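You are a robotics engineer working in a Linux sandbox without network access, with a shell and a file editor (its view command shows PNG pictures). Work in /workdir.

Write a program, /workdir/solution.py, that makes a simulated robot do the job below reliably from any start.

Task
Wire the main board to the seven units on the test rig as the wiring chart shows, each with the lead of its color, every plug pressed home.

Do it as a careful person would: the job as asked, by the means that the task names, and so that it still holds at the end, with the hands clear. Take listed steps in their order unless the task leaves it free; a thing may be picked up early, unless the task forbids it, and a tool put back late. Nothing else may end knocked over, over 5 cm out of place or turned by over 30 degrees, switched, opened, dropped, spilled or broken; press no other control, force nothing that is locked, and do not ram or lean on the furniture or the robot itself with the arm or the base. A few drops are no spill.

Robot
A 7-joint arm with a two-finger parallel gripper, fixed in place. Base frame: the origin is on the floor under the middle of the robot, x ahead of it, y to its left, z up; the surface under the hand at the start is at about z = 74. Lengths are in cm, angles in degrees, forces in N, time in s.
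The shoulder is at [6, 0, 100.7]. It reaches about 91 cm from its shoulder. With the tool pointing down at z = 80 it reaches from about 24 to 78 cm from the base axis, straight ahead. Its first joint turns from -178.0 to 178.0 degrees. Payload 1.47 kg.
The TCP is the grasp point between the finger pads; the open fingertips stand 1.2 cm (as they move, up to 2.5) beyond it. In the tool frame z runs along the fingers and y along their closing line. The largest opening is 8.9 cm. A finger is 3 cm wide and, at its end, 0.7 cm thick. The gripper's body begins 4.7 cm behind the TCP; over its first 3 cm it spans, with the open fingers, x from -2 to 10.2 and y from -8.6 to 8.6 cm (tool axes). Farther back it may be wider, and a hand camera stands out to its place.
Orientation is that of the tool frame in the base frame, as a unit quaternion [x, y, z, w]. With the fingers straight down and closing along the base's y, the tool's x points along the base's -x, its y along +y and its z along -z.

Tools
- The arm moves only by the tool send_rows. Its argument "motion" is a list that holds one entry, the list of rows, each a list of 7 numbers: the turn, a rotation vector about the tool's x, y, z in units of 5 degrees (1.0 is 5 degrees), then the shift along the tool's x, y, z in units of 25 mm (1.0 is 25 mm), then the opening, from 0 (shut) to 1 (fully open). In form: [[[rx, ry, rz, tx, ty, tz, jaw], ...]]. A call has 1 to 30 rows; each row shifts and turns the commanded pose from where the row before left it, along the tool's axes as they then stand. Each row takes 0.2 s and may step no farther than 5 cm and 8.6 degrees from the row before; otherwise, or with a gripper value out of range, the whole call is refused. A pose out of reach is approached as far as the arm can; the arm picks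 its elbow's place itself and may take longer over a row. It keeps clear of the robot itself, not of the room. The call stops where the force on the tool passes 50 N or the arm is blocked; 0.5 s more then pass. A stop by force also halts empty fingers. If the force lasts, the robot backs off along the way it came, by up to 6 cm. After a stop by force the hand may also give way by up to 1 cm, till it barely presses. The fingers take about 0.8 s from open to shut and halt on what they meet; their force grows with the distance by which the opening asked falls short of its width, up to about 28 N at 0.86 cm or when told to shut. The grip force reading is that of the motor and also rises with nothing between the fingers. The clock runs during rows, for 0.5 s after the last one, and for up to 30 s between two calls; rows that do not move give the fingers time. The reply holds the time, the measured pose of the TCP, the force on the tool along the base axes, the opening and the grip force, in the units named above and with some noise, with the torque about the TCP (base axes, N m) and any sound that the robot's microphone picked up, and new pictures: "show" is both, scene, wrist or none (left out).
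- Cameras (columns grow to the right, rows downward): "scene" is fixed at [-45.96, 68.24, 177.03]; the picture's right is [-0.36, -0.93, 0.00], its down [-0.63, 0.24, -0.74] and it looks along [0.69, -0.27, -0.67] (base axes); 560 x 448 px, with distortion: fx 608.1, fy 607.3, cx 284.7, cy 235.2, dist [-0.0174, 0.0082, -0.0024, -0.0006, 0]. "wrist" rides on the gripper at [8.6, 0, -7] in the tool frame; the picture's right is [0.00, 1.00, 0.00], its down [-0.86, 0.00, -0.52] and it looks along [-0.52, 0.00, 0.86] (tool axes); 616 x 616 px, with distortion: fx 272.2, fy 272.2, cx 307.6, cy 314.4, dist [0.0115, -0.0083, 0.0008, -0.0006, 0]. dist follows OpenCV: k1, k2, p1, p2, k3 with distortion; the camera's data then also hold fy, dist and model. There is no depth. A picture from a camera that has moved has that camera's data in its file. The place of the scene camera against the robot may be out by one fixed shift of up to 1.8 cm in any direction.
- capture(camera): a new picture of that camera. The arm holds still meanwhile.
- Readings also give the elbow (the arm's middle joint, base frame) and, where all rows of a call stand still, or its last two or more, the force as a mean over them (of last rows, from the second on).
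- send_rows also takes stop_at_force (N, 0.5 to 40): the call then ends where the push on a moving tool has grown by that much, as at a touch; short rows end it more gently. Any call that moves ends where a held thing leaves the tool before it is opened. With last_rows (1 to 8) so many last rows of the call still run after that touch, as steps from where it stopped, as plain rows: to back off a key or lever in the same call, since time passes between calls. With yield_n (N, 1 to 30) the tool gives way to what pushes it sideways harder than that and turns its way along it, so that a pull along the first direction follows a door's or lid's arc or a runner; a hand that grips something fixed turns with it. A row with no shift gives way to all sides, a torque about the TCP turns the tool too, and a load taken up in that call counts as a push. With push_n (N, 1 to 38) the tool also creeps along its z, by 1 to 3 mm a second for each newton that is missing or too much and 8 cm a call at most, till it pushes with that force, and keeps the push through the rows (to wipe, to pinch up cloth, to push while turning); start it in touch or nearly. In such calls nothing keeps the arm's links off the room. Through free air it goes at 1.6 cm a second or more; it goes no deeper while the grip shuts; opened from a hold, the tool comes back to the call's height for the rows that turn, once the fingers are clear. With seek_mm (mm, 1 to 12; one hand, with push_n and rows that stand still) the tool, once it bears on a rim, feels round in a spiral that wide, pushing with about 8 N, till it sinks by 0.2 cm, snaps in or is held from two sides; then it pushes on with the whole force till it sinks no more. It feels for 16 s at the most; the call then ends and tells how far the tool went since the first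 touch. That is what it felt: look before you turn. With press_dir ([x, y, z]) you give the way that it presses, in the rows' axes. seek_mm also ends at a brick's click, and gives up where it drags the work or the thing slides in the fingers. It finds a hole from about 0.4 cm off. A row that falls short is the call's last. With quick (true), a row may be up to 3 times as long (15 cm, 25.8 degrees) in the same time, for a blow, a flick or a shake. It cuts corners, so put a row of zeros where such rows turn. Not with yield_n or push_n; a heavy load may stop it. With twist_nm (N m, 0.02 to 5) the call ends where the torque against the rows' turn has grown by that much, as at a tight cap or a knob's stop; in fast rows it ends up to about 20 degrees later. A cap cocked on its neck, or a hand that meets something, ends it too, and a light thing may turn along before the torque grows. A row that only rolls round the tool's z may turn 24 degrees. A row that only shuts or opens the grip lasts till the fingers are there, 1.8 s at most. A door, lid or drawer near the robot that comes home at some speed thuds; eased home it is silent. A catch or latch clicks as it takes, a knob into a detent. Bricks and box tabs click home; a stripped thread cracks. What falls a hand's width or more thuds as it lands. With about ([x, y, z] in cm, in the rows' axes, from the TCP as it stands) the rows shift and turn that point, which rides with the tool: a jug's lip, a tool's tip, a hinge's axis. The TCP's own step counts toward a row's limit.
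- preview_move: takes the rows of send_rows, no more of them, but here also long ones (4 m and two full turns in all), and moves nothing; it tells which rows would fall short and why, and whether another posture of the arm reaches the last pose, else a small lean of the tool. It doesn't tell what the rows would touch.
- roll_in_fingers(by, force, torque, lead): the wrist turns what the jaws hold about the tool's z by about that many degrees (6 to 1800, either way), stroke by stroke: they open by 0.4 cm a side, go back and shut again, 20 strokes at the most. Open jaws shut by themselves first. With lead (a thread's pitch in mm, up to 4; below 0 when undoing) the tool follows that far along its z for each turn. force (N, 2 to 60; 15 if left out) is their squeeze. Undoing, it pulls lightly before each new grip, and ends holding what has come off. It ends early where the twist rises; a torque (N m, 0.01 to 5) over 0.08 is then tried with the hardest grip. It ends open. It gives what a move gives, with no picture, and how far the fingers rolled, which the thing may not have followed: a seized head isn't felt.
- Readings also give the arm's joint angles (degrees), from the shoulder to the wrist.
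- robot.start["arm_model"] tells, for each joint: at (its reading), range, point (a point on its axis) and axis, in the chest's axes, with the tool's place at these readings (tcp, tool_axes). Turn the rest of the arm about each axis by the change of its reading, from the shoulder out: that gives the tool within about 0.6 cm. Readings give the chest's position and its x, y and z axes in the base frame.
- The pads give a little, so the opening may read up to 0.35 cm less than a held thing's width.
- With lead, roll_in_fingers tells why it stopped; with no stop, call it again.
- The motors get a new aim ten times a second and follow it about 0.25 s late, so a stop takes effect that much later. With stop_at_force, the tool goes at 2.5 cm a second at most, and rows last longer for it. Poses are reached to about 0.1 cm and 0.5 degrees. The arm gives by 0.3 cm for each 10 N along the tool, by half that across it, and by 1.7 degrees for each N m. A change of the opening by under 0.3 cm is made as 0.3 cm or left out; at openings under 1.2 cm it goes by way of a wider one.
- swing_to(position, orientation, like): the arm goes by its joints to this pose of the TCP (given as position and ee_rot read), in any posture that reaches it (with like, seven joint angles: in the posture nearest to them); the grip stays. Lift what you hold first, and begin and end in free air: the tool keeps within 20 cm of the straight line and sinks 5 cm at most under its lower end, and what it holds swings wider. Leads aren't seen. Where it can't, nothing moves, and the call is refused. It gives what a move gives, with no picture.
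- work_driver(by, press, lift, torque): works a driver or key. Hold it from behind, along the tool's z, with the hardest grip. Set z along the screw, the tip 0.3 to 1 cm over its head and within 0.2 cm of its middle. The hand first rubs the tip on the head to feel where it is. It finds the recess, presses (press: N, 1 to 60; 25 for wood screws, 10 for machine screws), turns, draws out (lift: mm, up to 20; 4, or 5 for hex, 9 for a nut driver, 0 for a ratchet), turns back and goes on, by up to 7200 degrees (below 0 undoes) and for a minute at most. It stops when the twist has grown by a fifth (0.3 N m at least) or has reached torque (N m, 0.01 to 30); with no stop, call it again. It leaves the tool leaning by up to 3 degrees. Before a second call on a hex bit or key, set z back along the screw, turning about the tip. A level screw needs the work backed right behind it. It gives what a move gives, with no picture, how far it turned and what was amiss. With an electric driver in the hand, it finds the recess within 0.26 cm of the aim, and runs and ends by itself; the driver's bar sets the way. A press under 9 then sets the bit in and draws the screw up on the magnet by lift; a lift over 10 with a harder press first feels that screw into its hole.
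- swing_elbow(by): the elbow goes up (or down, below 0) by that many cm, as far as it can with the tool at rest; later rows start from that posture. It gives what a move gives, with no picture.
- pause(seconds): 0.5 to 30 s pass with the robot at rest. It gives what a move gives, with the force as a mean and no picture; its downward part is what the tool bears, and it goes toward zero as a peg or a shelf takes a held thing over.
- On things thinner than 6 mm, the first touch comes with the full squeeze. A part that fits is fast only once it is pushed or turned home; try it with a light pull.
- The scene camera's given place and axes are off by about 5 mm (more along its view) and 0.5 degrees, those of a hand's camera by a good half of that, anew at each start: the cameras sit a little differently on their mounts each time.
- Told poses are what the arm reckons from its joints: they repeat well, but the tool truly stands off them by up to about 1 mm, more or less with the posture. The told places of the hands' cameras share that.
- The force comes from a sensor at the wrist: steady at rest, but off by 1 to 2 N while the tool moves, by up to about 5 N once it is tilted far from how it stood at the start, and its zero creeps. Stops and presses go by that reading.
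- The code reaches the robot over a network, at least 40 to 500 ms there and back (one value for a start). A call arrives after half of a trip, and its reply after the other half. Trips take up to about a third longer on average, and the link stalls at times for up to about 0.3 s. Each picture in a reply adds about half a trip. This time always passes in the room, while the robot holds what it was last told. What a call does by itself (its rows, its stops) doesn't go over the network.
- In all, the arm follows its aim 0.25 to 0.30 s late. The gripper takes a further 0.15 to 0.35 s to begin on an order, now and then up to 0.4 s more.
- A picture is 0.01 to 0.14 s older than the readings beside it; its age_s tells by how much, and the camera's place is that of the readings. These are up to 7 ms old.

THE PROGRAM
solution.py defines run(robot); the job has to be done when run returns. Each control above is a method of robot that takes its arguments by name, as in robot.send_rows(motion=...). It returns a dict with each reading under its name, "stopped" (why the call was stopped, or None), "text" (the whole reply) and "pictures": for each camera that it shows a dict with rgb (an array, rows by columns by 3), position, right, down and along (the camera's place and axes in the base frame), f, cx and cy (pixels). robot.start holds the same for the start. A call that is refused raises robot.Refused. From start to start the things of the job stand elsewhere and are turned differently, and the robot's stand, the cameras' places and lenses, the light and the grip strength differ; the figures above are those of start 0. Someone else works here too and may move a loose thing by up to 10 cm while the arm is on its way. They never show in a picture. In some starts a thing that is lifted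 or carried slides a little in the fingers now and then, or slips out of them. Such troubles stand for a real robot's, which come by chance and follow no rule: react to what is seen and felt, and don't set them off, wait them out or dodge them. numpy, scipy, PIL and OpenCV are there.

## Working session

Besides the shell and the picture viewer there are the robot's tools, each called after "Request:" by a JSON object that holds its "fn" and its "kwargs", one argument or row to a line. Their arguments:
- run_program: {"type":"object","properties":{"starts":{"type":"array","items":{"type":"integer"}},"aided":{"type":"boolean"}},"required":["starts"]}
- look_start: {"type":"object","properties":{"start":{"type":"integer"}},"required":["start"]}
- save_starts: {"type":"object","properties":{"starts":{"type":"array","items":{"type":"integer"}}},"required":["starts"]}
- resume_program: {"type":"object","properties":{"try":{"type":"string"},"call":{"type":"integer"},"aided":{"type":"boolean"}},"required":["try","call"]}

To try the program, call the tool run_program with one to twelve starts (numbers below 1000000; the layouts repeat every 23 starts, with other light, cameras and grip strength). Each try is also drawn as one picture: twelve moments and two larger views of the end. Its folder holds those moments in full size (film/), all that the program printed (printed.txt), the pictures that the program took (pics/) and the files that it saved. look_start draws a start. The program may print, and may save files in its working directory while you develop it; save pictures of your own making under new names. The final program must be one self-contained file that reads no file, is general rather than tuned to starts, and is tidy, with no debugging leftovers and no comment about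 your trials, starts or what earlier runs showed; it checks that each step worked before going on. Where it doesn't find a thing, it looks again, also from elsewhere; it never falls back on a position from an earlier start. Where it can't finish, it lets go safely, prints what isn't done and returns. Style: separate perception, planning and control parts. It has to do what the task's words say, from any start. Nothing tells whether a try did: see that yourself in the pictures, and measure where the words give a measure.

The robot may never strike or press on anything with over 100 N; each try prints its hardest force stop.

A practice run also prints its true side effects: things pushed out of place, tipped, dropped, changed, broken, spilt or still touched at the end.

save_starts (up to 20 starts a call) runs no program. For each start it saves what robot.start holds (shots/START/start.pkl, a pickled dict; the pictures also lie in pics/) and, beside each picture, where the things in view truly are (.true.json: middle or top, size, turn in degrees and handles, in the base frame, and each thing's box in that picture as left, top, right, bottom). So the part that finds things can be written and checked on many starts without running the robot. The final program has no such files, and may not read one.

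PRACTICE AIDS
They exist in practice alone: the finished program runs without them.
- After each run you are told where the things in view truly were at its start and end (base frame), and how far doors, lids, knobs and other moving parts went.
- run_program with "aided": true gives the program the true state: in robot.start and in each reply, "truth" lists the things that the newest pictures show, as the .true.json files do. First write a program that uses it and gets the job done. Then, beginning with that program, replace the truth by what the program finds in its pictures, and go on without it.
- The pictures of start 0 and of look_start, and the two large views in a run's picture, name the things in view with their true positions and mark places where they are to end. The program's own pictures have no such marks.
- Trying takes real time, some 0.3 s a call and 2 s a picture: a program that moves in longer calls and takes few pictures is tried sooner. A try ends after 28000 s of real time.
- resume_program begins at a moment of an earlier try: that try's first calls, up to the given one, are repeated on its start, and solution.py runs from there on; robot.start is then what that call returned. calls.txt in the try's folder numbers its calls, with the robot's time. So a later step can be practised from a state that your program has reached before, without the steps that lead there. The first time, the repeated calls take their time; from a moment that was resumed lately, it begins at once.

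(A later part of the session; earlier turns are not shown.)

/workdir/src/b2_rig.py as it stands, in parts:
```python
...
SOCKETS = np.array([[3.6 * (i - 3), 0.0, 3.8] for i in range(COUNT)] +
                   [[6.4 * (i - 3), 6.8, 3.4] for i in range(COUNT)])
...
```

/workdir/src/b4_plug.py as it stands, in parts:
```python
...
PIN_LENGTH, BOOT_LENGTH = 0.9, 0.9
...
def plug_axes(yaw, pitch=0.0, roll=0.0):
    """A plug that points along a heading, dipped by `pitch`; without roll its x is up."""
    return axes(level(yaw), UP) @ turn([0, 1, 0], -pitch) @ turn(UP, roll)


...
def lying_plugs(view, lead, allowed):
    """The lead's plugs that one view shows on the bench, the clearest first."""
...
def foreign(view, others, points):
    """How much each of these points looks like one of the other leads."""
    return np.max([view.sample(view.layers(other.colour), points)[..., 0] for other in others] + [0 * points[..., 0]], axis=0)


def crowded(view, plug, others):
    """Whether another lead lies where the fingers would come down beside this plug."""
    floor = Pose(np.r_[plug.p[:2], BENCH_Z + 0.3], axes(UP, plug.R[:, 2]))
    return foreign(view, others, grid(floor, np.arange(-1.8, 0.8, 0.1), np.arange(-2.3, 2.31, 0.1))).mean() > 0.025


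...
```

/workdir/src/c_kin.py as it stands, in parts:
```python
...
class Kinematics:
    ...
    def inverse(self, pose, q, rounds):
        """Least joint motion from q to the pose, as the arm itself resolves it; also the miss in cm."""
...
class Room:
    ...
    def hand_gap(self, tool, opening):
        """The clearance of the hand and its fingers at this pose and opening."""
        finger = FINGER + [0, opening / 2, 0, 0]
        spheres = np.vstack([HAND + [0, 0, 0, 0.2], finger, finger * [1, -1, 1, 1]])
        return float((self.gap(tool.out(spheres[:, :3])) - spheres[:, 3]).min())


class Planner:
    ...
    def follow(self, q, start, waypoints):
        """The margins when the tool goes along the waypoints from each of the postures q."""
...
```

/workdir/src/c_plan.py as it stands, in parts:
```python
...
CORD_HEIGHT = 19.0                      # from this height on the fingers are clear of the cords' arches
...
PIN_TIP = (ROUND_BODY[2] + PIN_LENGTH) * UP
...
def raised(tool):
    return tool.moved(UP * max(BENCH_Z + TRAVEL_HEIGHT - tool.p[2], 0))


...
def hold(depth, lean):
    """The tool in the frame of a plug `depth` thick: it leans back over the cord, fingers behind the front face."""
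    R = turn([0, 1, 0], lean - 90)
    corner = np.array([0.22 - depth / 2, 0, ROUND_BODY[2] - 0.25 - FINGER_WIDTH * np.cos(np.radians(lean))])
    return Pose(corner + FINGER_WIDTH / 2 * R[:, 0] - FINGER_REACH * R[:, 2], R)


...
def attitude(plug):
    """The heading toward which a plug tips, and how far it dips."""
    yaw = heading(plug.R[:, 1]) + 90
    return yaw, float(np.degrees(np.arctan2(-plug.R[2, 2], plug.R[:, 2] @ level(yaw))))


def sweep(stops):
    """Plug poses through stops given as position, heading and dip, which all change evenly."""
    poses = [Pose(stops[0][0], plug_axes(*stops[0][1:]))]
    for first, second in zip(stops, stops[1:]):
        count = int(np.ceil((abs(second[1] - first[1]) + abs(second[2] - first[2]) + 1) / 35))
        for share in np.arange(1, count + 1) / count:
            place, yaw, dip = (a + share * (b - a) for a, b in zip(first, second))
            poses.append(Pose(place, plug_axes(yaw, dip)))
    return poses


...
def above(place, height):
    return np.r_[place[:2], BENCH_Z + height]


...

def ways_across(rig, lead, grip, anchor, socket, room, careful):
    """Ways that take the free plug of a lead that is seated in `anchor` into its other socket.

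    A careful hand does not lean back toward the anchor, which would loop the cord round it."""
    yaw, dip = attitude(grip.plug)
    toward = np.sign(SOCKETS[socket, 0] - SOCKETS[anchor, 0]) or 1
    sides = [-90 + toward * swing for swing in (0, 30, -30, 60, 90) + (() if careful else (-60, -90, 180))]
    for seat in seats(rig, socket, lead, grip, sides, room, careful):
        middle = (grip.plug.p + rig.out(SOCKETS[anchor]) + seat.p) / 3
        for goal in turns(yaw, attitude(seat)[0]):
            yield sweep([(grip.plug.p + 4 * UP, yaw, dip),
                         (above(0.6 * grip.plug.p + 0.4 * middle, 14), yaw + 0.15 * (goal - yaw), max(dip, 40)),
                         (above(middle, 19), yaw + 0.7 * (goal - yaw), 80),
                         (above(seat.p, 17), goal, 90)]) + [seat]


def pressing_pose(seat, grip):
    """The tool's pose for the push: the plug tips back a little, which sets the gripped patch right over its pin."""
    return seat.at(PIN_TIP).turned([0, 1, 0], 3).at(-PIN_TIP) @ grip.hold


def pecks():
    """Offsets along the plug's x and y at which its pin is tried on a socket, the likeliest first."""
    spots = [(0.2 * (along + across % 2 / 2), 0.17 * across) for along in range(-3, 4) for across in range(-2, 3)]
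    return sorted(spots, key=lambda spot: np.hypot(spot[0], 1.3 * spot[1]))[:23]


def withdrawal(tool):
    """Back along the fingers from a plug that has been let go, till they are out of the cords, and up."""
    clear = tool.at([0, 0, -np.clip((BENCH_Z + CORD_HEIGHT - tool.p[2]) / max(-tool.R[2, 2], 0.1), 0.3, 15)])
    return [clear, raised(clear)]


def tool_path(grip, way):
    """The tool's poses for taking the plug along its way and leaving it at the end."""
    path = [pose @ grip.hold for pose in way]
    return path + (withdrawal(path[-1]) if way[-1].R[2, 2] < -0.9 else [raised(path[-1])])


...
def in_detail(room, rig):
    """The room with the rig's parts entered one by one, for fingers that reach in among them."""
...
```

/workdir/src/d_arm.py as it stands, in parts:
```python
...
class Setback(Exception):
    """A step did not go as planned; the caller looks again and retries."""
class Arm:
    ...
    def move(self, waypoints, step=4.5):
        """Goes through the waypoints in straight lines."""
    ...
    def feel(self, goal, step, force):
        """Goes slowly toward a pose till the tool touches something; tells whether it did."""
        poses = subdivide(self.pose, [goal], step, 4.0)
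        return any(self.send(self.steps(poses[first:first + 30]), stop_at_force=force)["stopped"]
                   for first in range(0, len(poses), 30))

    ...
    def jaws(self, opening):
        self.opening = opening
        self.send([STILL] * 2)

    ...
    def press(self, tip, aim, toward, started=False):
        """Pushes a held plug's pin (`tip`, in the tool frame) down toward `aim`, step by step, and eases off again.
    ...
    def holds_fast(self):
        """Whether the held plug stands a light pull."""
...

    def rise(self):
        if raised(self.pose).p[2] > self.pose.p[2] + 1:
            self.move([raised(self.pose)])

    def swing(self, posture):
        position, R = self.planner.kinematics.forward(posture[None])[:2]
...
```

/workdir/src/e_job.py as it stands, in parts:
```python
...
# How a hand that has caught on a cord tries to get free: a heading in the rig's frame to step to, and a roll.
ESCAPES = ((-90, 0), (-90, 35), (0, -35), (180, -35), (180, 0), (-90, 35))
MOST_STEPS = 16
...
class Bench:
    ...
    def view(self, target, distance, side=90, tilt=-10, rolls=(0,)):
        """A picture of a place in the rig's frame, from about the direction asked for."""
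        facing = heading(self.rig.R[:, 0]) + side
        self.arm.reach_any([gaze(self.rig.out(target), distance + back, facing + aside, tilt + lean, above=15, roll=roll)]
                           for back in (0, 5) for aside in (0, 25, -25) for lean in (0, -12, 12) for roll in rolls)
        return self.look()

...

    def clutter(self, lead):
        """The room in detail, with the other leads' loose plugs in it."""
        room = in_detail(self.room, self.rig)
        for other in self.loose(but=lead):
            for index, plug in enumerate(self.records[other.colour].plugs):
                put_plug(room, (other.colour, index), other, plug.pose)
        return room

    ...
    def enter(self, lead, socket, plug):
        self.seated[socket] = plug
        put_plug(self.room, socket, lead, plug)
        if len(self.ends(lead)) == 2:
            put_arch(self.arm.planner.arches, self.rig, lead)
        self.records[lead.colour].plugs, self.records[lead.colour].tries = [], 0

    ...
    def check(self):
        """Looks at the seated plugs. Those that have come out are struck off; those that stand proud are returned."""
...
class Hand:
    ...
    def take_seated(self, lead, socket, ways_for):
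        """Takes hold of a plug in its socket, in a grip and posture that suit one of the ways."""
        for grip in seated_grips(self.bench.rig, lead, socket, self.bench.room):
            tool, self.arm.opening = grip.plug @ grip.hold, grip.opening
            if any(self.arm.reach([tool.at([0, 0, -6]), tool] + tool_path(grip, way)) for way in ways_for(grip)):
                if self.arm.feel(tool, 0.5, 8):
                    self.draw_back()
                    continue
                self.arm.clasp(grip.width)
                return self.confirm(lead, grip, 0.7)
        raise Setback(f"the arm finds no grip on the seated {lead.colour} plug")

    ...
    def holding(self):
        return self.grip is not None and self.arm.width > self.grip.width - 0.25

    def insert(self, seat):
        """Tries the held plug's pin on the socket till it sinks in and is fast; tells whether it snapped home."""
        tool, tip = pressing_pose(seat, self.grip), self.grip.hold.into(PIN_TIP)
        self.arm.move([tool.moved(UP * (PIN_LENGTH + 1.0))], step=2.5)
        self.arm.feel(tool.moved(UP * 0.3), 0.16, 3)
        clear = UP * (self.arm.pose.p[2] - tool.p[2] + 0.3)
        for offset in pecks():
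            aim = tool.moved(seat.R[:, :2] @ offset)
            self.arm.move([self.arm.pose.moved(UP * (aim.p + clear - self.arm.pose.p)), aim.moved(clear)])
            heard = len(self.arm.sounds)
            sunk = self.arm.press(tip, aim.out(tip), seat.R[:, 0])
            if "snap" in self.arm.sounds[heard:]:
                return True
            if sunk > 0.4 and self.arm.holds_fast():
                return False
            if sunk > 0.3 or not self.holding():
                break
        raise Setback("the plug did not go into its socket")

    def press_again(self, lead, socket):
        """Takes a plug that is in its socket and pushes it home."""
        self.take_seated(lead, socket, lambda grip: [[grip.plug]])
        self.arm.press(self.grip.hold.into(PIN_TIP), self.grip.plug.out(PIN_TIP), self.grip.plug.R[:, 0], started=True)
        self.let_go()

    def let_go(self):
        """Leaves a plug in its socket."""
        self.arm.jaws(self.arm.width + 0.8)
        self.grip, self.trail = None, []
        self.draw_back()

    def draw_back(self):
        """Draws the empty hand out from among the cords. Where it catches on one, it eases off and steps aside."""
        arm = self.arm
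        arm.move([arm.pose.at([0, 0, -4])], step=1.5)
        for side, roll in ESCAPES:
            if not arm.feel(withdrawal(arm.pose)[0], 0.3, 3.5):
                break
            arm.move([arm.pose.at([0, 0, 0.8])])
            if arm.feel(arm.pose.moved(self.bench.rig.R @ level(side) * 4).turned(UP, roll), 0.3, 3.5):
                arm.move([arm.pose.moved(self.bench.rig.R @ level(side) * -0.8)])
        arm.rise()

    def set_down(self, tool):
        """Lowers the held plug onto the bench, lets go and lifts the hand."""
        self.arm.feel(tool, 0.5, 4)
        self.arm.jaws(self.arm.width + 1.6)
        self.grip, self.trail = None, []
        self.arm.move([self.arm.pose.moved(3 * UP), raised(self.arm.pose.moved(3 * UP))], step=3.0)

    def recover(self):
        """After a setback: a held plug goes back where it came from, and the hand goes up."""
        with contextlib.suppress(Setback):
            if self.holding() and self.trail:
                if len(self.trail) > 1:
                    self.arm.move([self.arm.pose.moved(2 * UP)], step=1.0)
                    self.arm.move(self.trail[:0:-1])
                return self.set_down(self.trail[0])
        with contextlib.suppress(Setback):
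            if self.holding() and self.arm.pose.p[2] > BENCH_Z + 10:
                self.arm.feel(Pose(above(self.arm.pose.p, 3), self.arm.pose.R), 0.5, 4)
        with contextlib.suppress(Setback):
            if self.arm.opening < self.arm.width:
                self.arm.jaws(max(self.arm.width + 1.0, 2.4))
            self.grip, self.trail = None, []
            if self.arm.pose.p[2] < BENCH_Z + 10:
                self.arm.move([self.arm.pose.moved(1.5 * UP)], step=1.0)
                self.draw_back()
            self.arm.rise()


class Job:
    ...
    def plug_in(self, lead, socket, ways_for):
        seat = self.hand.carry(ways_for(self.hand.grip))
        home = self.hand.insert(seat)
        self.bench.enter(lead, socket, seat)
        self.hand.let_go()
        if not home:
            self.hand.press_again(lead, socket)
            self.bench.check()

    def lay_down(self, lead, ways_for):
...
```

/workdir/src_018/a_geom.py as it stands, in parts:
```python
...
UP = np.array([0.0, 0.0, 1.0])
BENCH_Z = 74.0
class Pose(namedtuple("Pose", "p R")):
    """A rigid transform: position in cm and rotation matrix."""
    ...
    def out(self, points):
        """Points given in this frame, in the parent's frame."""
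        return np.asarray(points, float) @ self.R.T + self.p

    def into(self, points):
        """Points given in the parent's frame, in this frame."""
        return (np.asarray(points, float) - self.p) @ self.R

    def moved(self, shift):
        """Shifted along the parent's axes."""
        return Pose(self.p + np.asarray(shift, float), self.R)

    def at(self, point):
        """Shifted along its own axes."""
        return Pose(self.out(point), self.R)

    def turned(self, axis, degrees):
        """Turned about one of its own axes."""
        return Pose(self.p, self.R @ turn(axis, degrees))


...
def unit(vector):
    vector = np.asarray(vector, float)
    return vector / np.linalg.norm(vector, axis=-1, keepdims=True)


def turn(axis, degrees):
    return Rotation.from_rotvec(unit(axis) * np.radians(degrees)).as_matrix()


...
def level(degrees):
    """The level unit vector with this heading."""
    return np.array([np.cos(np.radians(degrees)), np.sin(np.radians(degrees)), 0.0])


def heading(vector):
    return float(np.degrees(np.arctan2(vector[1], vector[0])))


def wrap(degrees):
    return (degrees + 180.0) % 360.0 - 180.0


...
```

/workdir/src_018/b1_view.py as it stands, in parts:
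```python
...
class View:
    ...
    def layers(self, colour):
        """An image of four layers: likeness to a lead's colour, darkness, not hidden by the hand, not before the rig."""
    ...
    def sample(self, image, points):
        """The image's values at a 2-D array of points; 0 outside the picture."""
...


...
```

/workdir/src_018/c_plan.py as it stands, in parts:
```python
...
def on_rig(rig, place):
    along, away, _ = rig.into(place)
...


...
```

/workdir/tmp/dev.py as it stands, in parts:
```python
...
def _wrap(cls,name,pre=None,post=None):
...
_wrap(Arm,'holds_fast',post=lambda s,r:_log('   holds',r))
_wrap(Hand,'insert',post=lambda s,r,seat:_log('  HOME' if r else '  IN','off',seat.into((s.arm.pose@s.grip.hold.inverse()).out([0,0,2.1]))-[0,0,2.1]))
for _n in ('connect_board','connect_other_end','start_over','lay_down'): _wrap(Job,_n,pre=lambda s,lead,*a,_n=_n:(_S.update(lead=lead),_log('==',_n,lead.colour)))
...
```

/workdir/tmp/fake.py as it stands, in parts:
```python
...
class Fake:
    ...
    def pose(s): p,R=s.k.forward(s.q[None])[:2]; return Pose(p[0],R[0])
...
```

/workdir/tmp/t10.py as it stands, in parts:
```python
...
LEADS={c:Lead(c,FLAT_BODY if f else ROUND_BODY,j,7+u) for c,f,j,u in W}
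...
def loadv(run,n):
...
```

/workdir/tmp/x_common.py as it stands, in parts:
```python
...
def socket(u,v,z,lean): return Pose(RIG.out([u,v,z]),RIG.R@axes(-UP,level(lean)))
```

View /workdir/tmp/a.png

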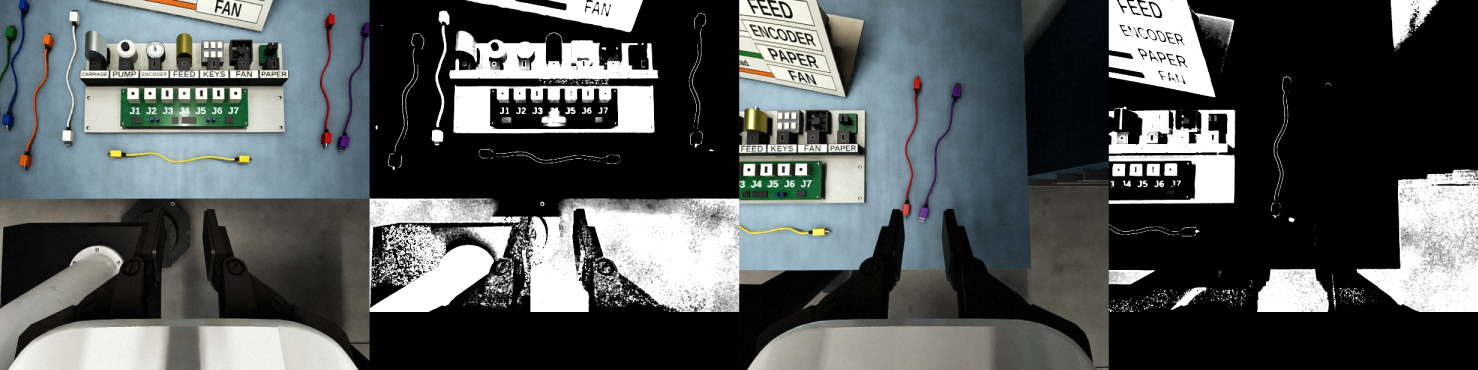

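```bash
cd /workdir && python - <<'E'
def sub(f,a,b):
    s=open(f).read(); assert s.count(a)==1,(f,a,s.count(a)); open(f,'w').write(s.replace(a,b))
f='src/b4_plug.py'
sub(f,'''    """How much each of these points looks like one of the other leads."""
    return np.max([view.sample(view.layers(other.colour), points)[..., 0] for other in others] + [0 * points[..., 0]], axis=0)''',
'''    """How much each of these points looks like one of the other leads, leaving aside the grey fringes of things."""
    shown = [cv2.morphologyEx(view.layers(other.colour)[..., 0], cv2.MORPH_OPEN,
                              np.ones((2, 2) if other.colour == "white" else (1, 1))) for other in others]
    return np.max([view.sample(image, points) for image in shown] + [0 * points[..., 0]], axis=0)''')
f='src/c_plan.py'
sub(f,'''def ways_across(''','''def ways_on_edge(rig, grip, anchor):
    """Ways that stand a flat plug up in front of the socket `anchor`, so that it comes to lie on its narrow side."""
    yaw, dip = attitude(grip.plug)
    along = rig.R[:, 0]
    untwisting = 1 if (rig.out(SOCKETS[anchor]) - grip.plug.p) @ along > 0 else -1
    for outward in (untwisting, -untwisting):
        pin = rig.out(SOCKETS[anchor] * [1, 0.3, 0] + [-EDGE[1] * outward, -EDGE[2], 0.45])
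        goal = yaw + wrap(heading(outward * along) - yaw)
        end = Pose(pin, turn(along, -EDGE[0]) @ plug_axes(goal, 90)).at(-PIN_TIP)
        yield sweep([(grip.plug.p + 4 * UP, yaw, dip), (above((grip.plug.p + end.p) / 2, 11), (yaw + goal) / 2, 65),
                     (above(end.p, 10), goal, 90)]) + [end.moved(3 * UP), end]


EDGE = [25, 0, 15.5]


def ways_across(''')
sub(f,'''def pecks():''','''def winding(seat, grip, room, heights):
    """Tool poses that wind a held plug down over its seat, eight to a turn and as wide as there is room.

    A cord that crosses over the socket then slips off the plug's face instead of being pinched under it."""
    def gap(plug):
        return min(room.hand_gap(plug @ grip.hold, grip.width), room.gap(plug.p) - 1.1)

    for index, height in enumerate(heights):
        centre = seat.moved(UP * height)
        least = min(gap(centre) - 0.02, 0.25)
        wider = (centre.moved(share * min(1.0 + height / 5, 1.8) * level(45 * index)) for share in (1, 0.7, 0.4, 0))
        yield next(plug for plug in wider if gap(plug) >= least) @ grip.hold


def pecks():''')
sub(f,'''(withdrawal(path[-1]) if way[-1].R[2, 2] < -0.9 else''','''(withdrawal(path[-1]) if upright(way[-1]) else''')
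sub(f,'''def sweep(stops):''','''def upright(plug):
    return plug.R[2, 2] < -0.75


def sweep(stops):''')
f='src/e_job.py'
s=open(f).read(); i=s.index('    def insert(self, seat):'); j=s.index('    def let_go(self):')
s=s[:i]+'''    def peck(self, seat, tool):
        """Tries the held plug's pin on the socket till it sinks in and is fast; tells whether it snapped home."""
        tip, clear = self.grip.hold.into(PIN_TIP), UP * (self.arm.pose.p[2] - tool.p[2])
        for offset in pecks():
            aim = tool.moved(seat.R[:, :2] @ offset)
            self.arm.move([self.arm.pose.moved(UP * (aim.p + clear - self.arm.pose.p)), aim.moved(clear)])
            heard = len(self.arm.sounds)
            sunk = self.arm.press(tip, aim.out(tip), seat.R[:, 0])
            if "snap" in self.arm.sounds[heard:]:
                return True
            if sunk > 0.4 and self.arm.holds_fast():
                return False
            if sunk > 0.3 or not self.holding():
                break
        raise Setback("the plug did not go into its socket")

    def insert(self, seat, seated=False):
        """Puts the held plug into its socket; tells whether it snapped home.

        One that is in but not home is drawn out again, and its pin sweeps away any cord that lies under it."""
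        arm, tool, room = self.arm, pressing_pose(seat, self.grip), self.bench.in_detail()
        over = tool.moved(UP * (PIN_LENGTH + 1.0))
        for again in (seated, True, True):
            if again:
                arm.move([arm.pose.moved(UP * (over.p - arm.pose.p)), over], step=0.4)
            else:
                arm.move([*winding(seat, self.grip, room, np.linspace(8.0, 2.0, 21)), over], step=2.5)
            arm.feel(tool.moved(UP * 0.3), 0.16, 3)
            touch = max(arm.pose.p[2] - tool.p[2], PIN_LENGTH - 0.1)
            arm.move([tool.moved(UP * (touch + 0.3))])
            if again:
                arm.move([*winding(seat, self.grip, room, touch + np.r_[np.full(9, 0.22), np.linspace(0.5, 1.5, 8)]),
                          tool.moved(UP * (touch + 0.3))], step=1.0)
            if self.peck(seat, tool):
                return True
        return False

    def reseat(self, lead, socket):
        """Takes a plug that is not home in its socket and puts it in anew."""
        self.take_seated(lead, socket, lambda grip: [[grip.plug]])
        self.insert(self.grip.plug, seated=True)
        self.let_go()

'''+s[j:]
open(f,'w').write(s)
sub(f,'''        home = self.hand.insert(seat)
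        self.bench.enter(lead, socket, seat)
        self.hand.let_go()
        if not home:
            self.hand.press_again(lead, socket)
            self.bench.check()
''','''        self.hand.insert(seat)
        self.bench.enter(lead, socket, seat)
        self.hand.let_go()
''')
sub(f,'self.hand.press_again(lead, socket)','self.hand.reseat(lead, socket)')
sub(f,'''        """Puts the held plug into its socket; tells whether it snapped home.
''','''        """Puts the held plug into its socket.
''')
sub(f,'''            if self.peck(seat, tool):
                return True
        return False
''','''            if self.peck(seat, tool):
                return
''')
sub(f,'''    def clutter(self, lead):
        """The room in detail, with the other leads' loose plugs in it."""
        room = in_detail(self.room, self.rig)''','''    def clutter(self, lead):
        """The room in detail, with the other leads' loose plugs in it."""
        room = in_detail(self.room, self.rig)''')
sub(f,'self.bench.in_detail()','in_detail(self.bench.room, self.bench.rig)')
sub(f,'''        self.arm.feel(tool, 0.5, 4)
        self.arm.jaws(self.arm.width + 1.6)
        self.grip, self.trail = None, []
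''','''        self.arm.feel(tool, 0.5, 4)
        if upright(tool @ self.grip.hold.inverse()):
            return self.let_go()
        self.arm.jaws(self.arm.width + 1.6)
        self.grip, self.trail = None, []
''')
sub(f,'"""Leaves a plug in its socket."""','"""Leaves a plug that stands upright."""')
sub(f,'''            if self.arm.pose.p[2] < BENCH_Z + 10:
                self.arm.move([self.arm.pose.moved(1.5 * UP)], step=1.0)
                self.draw_back()
            self.arm.rise()''','''            self.arm.move([self.arm.pose.moved(1.5 * UP)], step=1.0)
            if self.among_cords():
                self.draw_back()
            self.arm.rise()''')
sub(f,'''                    self.arm.move([self.arm.pose.moved(2 * UP)], step=1.0)
                    self.arm.move(self.trail[:0:-1])''','''                    self.arm.move([self.arm.pose.moved(2 * UP)], step=1.0)
                    if self.among_cords():
                        self.draw_back(min(CORD_HEIGHT, self.trail[-1].p[2] - BENCH_Z))
                    self.arm.move(self.trail[:0:-1])''')
s=open(f).read(); i=s.index('    def draw_back(self):'); j=s.index('    def set_down(')
s=s[:i]+'''    def among_cords(self):
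        tool = self.arm.pose
        return bool(self.bench.seated) and on_rig(self.bench.rig, tool.p) and tool.p[2] < BENCH_Z + 14 and tool.R[2, 2] < -0.6

    def draw_back(self, height=CORD_HEIGHT):
        """Draws the hand out from among the cords. Where it catches on one, it eases off and steps aside."""
        arm = self.arm
        arm.move([arm.pose.at([0, 0, -4])], step=1.5)
        lowest = arm.pose.p[2]
        for side, roll in ESCAPES:
            if not arm.feel(withdrawal(arm.pose, height)[0], 0.3, 3.5):
                break
            aside = self.bench.rig.R @ level(side)
            arm.move([arm.pose.at([0, 0, np.clip(arm.pose.p[2] - lowest, 0.5, 3)])], step=1.0)
            if arm.feel(arm.pose.moved(4 * aside).turned(UP, roll), 0.3, 3.5):
                arm.move([arm.pose.moved(-0.8 * aside)])

'''+s[j:]
open(f,'w').write(s)
sub(f,'''        self.grip, self.trail = None, []
        self.draw_back()
''','''        self.grip, self.trail = None, []
        self.draw_back()
        self.arm.rise()
''')
sub(f,'''                    self.draw_back()
                    continue''','''                    self.draw_back()
                    self.arm.rise()
                    continue''')
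sub(f,'ESCAPES = ((-90, 0), (-90, 35), (0, -35), (180, -35), (180, 0), (-90, 35))','ESCAPES = ((-90, 0), (180, 0), (0, 35), (0, 0), (-90, -70), (180, 0), (-90, 35))')
sub('src/c_plan.py','def withdrawal(tool):','def withdrawal(tool, height=CORD_HEIGHT):')
sub('src/c_plan.py','(BENCH_Z + CORD_HEIGHT - tool.p[2])','(BENCH_Z + height - tool.p[2])')
sub('src/d_arm.py','''    def rise(self):
        if raised(self.pose).p[2] > self.pose.p[2] + 1:
            self.move([raised(self.pose)])''','''    def rise(self):
        """Goes up to the height for travel; a stretched arm draws in on the way."""
        top, inward = raised(self.pose), -6 * unit(self.pose.p * [1, 1, 0])
        if top.p[2] > self.pose.p[2] + 1:
            self.move([top if self.planner.follow(self.q[None], self.pose, [top])[0] > -2 else top.moved(inward)])''')
f='tmp/dev.py'
sub(f,"_wrap(Hand,'insert',post=lambda s,r,seat:","_wrap(Hand,'peck',post=lambda s,r,seat,t:")
E
cat > tmp/t65.py <<'E'
exec(open('/workdir/tmp/t10.py').read())
import re
n=[0,0,0]
for run in sorted(glob.glob('/workdir/runs/019_start*')):
    run=run.split('/')[-1]; out=[]
    for l in open(f'/workdir/runs/{run}/log.txt'):
        m=re.match(r'\[(\d+) \d+s\] scan \((-?\d+), (-?\d+)\) (.*)',l)
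        if not m or int(m[1])>60: continue
        v=loadv(run,int(m[1])); s=''
        for c,ps in re.findall(r'(\w+):((?:\([^)]*\))+)',m[4]):
            lead=LEADS[c]; P=lying_plugs(v,lead,lambda p,v:abs(v.rig.into(p)[0]-int(m[2]))<22 and not on_rig(v.rig,p) and -22<v.rig.into(p)[1]<40 and (abs(v.rig.into(p)[0])>22 or v.rig.into(p)[1]<0))
            s+=f" {c[:2]}{ps.count('c')}>{sum(crowded(v,p,[o for o in LEADS.values() if o is not lead]) for p in P)}"
        out.append(s)
    print(run,'|'.join(out))
E
python tmp/t65.py
```

```text
019_start0  re1>1 pu0>0 ye2>0| bl0>0 wh0>0 gr0>0 or2>1
019_start1  re2>0 pu0>0 ye2>0| bl0>0 wh0>0 gr0>0 or2>1
019_start10  re2>0 pu0>0 ye1>0| bl0>0 wh0>0 gr0>0 or2>0| re2>0 pu0>0| ye2>0 wh0>0
019_start11  re2>0 pu0>0 ye2>0| bl1>1 wh1>1 gr1>1 or2>0
019_start2  re0>0 pu0>0 ye1>0| bl0>0 wh1>1 gr0>0 or2>0
019_start3  re1>0 pu0>0 ye2>1| bl0>0 wh0>0 gr0>0 or2>0
019_start4  re2>0 pu0>0 ye2>0| bl0>0 wh0>0 gr0>0 or2>1
019_start5  re0>0 pu0>0 ye2>0| bl0>0 wh0>0 gr0>0 or2>0
019_start6  re0>0 pu2>2 ye2>0| bl0>0 wh0>0 gr0>0 or2>0
019_start7  re2>0 pu0>0 ye2>1| bl0>0 wh0>0 gr0>0 or2>0
019_start8  re2>0 pu0>0 ye2>0| bl0>0 wh0>0 gr0>0 or2>1
019_start9  re1>0 pu0>0 ye2>0| bl1>1 wh1>1 gr0>0 or2>1
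```

```bash
cd /workdir && ls -la src tmp | head -120 && wc -l src/* && cat mk.sh
```

```text
src:
total 120
drwxr-xr-x  2 agent agent  4096 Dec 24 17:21 .
drwxr-xr-x 12 agent agent  4096 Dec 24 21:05 ..
-rw-r--r--  1 agent agent  3216 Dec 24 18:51 a_geom.py
-rw-r--r--  1 agent agent  5280 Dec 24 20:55 b1_view.py
-rw-r--r--  1 agent agent  4771 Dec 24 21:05 b2_rig.py
-rw-r--r--  1 agent agent  4467 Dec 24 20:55 b3_chart.py
-rw-r--r--  1 agent agent 14349 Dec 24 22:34 b4_plug.py
-rw-r--r--  1 agent agent 10731 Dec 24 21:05 c_kin.py
-rw-r--r--  1 agent agent 16247 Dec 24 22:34 c_plan.py
-rw-r--r--  1 agent agent  8414 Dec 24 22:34 d_arm.py
-rw-r--r--  1 agent agent 27450 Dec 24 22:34 e_job.py

tmp:
total 16452
drwxr-xr-x  2 agent agent    4096 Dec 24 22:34 .
drwxr-xr-x 12 agent agent    4096 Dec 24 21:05 ..
-rw-r--r--  1 agent agent  647439 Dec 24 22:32 a.png
-rw-r--r--  1 agent agent    2015 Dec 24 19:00 a.txt
-rw-r--r--  1 agent agent  912065 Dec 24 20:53 b.png
-rw-r--r--  1 agent agent    1258 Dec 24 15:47 cam.py
-rw-r--r--  1 agent agent   24615 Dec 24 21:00 chk0.pkl
-rw-r--r--  1 agent agent   25856 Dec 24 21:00 chk1.pkl
-rw-r--r--  1 agent agent  956974 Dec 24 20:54 cols.pkl
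-rw-r--r--  1 agent agent    7001 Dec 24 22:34 dev.py
-rw-r--r--  1 agent agent    7321 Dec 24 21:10 dev2.py
-rw-r--r--  1 agent agent     760 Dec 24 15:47 e1.py
-rw-r--r--  1 agent agent    1557 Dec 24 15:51 e2.py
-rw-r--r--  1 agent agent    1673 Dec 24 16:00 e3.py
-rw-r--r--  1 agent agent    1107 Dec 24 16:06 e4.py
-rw-r--r--  1 agent agent    1643 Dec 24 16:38 e5.py
-rw-r--r--  1 agent agent    1496 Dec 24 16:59 e6.py
-rw-r--r--  1 agent agent    1089 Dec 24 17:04 e7.py
-rw-r--r--  1 agent agent    1403 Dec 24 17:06 e8.py
-rw-r--r--  1 agent agent    2475 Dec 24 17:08 e9.py
-rw-r--r--  1 agent agent    1623 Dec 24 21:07 ev.py
-rw-r--r--  1 agent agent     870 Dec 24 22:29 f0.txt
-rw-r--r--  1 agent agent    2250 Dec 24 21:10 f1.txt
-rw-r--r--  1 agent agent    1257 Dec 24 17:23 f2.txt
-rw-r--r--  1 agent agent    4533 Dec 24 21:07 fake.py
-rw-r--r--  1 agent agent    1355 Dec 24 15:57 kin.py
-rw-r--r--  1 agent agent     527 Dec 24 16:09 ld.py
-rwxr-xr-x  1 agent agent     315 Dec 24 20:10 lg.sh
-rw-r--r--  1 agent agent    2100 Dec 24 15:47 lib0.py
-rw-r--r--  1 agent agent 1796323 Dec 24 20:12 m.png
-rw-r--r--  1 agent agent 3276358 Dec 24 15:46 m0.png
-rw-r--r--  1 agent agent 3326924 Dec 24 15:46 m1.png
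-rw-r--r--  1 agent agent     591 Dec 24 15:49 mont.py
-rw-r--r--  1 agent agent 2375465 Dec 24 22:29 o.png
-rw-r--r--  1 agent agent     666 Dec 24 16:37 prof.py
-rw-r--r--  1 agent agent     603 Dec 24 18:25 s1.py
-rw-r--r--  1 agent agent    2068 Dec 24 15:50 t1.py
-rw-r--r--  1 agent agent    1718 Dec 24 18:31 t10.py
-rw-r--r--  1 agent agent    1195 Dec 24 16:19 t11.py
-rw-r--r--  1 agent agent    1268 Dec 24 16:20 t12.py
-rw-r--r--  1 agent agent    1229 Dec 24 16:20 t13.py
-rw-r--r--  1 agent agent    1475 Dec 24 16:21 t14.py
-rw-r--r--  1 agent agent     445 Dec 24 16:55 t15.py
-rw-r--r--  1 agent agent     588 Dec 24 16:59 t16.py
-rw-r--r--  1 agent agent    1218 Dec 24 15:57 t2.py
-rw-r--r--  1 agent agent     486 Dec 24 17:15 t20.py
-rw-r--r--  1 agent agent     583 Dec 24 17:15 t21.py
-rw-r--r--  1 agent agent     902 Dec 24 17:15 t22.py
-rw-r--r--  1 agent agent     840 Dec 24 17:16 t23.py
-rw-r--r--  1 agent agent     420 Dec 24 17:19 t24.py
-rw-r--r--  1 agent agent     903 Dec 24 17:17 t25.py
-rw-r--r--  1 agent agent     657 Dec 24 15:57 t3.py
-rw-r--r--  1 agent agent    1597 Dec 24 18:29 t30.py
-rw-r--r--  1 agent agent    1964 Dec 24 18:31 t31.py
-rw-r--r--  1 agent agent     771 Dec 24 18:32 t32.py
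-rw-r--r--  1 agent agent     795 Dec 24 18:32 t33.py
-rw-r--r--  1 agent agent    3356 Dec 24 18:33 t34.py
-rw-r--r--  1 agent agent     770 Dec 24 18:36 t35.py
-rw-r--r--  1 agent agent     607 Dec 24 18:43 t36.py
-rw-r--r--  1 agent agent    1339 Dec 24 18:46 t37.py
-rw-r--r--  1 agent agent    1251 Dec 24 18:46 t38.py
-rw-r--r--  1 agent agent     630 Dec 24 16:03 t4.py
-rw-r--r--  1 agent agent     722 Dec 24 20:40 t40.py
-rw-r--r--  1 agent agent     913 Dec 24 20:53 t41.py
-rw-r--r--  1 agent agent     803 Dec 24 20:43 t42.py
-rw-r--r--  1 agent agent    1557 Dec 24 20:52 t43.py
-rw-r--r--  1 agent agent     728 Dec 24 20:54 t44.py
-rw-r--r--  1 agent agent    1559 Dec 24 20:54 t45.py
-rw-r--r--  1 agent agent     441 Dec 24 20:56 t46.py
-rw-r--r--  1 agent agent    1121 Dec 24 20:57 t47.py
-rw-r--r--  1 agent agent    1018 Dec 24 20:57 t48.py
-rw-r--r--  1 agent agent    1361 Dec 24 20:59 t49.py
-rw-r--r--  1 agent agent    1109 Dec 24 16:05 t5.py
-rw-r--r--  1 agent agent     633 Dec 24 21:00 t50.py
-rw-r--r--  1 agent agent     346 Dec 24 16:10 t6.py
-rw-r--r--  1 agent agent    1237 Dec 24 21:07 t60.py
-rw-r--r--  1 agent agent     550 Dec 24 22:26 t61.py
-rw-r--r--  1 agent agent     874 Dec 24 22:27 t62.py
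-rw-r--r--  1 agent agent    2011 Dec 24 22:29 t63.py
-rw-r--r--  1 agent agent     285 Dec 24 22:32 t64.py
-rw-r--r--  1 agent agent     789 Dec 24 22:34 t65.py
-rw-r--r--  1 agent agent     601 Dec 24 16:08 t7.py
-rw-r--r--  1 agent agent     977 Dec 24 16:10 t8.py
-rw-r--r--  1 agent agent     731 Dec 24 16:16 t9.py
-rw-r--r--  1 agent agent 3141813 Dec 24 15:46 w0.png
-rw-r--r--  1 agent agent    1092 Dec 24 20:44 x_body.py
-rw-r--r--  1 agent agent    1537 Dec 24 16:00 x_common.py
-rw-r--r--  1 agent agent    1685 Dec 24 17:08 x_push.py
-rw-r--r--  1 agent agent    7793 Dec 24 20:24 x_with.py
  110 src/a_geom.py
   99 src/b1_view.py
  101 src/b2_rig.py
   83 src/b3_chart.py
  273 src/b4_plug.py
  187 src/c_kin.py
  317 src/c_plan.py
  166 src/d_arm.py
  555 src/e_job.py
 1891 total
#!/bin/bash
# usage: mk.sh [dev]
cd /workdir; cat src/[a-e]*.py > solution.py; [ -n "$1" ] && cat tmp/$1.py >> solution.py; python -m py_compile solution.py && wc -l solution.py
```

```bash
cd /workdir && cat src/a*.py
```

```text
import contextlib
import itertools
from collections import namedtuple

import cv2
import numpy as np
from scipy.optimize import least_squares, linear_sum_assignment
from scipy.spatial.transform import Rotation

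# ---------------------------------------------------------------- geometry

UP = np.array([0.0, 0.0, 1.0])
BENCH_Z = 74.0


class Pose(namedtuple("Pose", "p R")):
    """A rigid transform: position in cm and rotation matrix."""

    def __matmul__(self, other):
        return Pose(self.p + self.R @ other.p, self.R @ other.R)

    def inverse(self):
        return Pose(-self.R.T @ self.p, self.R.T)

    def out(self, points):
        """Points given in this frame, in the parent's frame."""
        return np.asarray(points, float) @ self.R.T + self.p

    def into(self, points):
        """Points given in the parent's frame, in this frame."""
        return (np.asarray(points, float) - self.p) @ self.R

    def moved(self, shift):
        """Shifted along the parent's axes."""
        return Pose(self.p + np.asarray(shift, float), self.R)

    def at(self, point):
        """Shifted along its own axes."""
        return Pose(self.out(point), self.R)

    def turned(self, axis, degrees):
        """Turned about one of its own axes."""
        return Pose(self.p, self.R @ turn(axis, degrees))


STILL = Pose(np.zeros(3), np.eye(3))


def unit(vector):
    vector = np.asarray(vector, float)
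    return vector / np.linalg.norm(vector, axis=-1, keepdims=True)


def turn(axis, degrees):
    return Rotation.from_rotvec(unit(axis) * np.radians(degrees)).as_matrix()


def rotvec(matrix):
    return Rotation.from_matrix(matrix).as_rotvec()


def from_rotvec(vector):
    return Rotation.from_rotvec(vector).as_matrix()


def angle_between(first, second):
    """The angle in degrees between two rotation matrices."""
    return float(np.degrees(np.linalg.norm(rotvec(first.T @ second))))


def axes(z, x):
    """The rotation whose third axis is z and whose first axis is nearest to x."""
    z = unit(z)
    y = unit(np.cross(z, x))
    return np.column_stack([np.cross(y, z), y, z])


def level(degrees):
    """The level unit vector with this heading."""
    return np.array([np.cos(np.radians(degrees)), np.sin(np.radians(degrees)), 0.0])


def heading(vector):
    return float(np.degrees(np.arctan2(vector[1], vector[0])))


def wrap(degrees):
    return (degrees + 180.0) % 360.0 - 180.0


def blend(first, second, share):
    return Pose(first.p + share * (second.p - first.p),
                first.R @ from_rotvec(share * rotvec(first.R.T @ second.R)))


def apart(first, second):
    """How far two poses are apart, with 6 degrees counting as 1 cm."""
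    return float(np.linalg.norm(first.p - second.p)) + angle_between(first.R, second.R) / 6


def subdivide(start, waypoints, step, swing):
    """Poses along the waypoints, at most `step` cm and `swing` degrees apart."""
    poses = []
    for goal in waypoints:
        count = int(max(1, np.ceil(np.linalg.norm(goal.p - start.p) / step),
                        np.ceil(angle_between(start.R, goal.R) / swing)))
        poses += [blend(start, goal, (i + 1) / count) for i in range(count)]
        start = goal
    return poses
```

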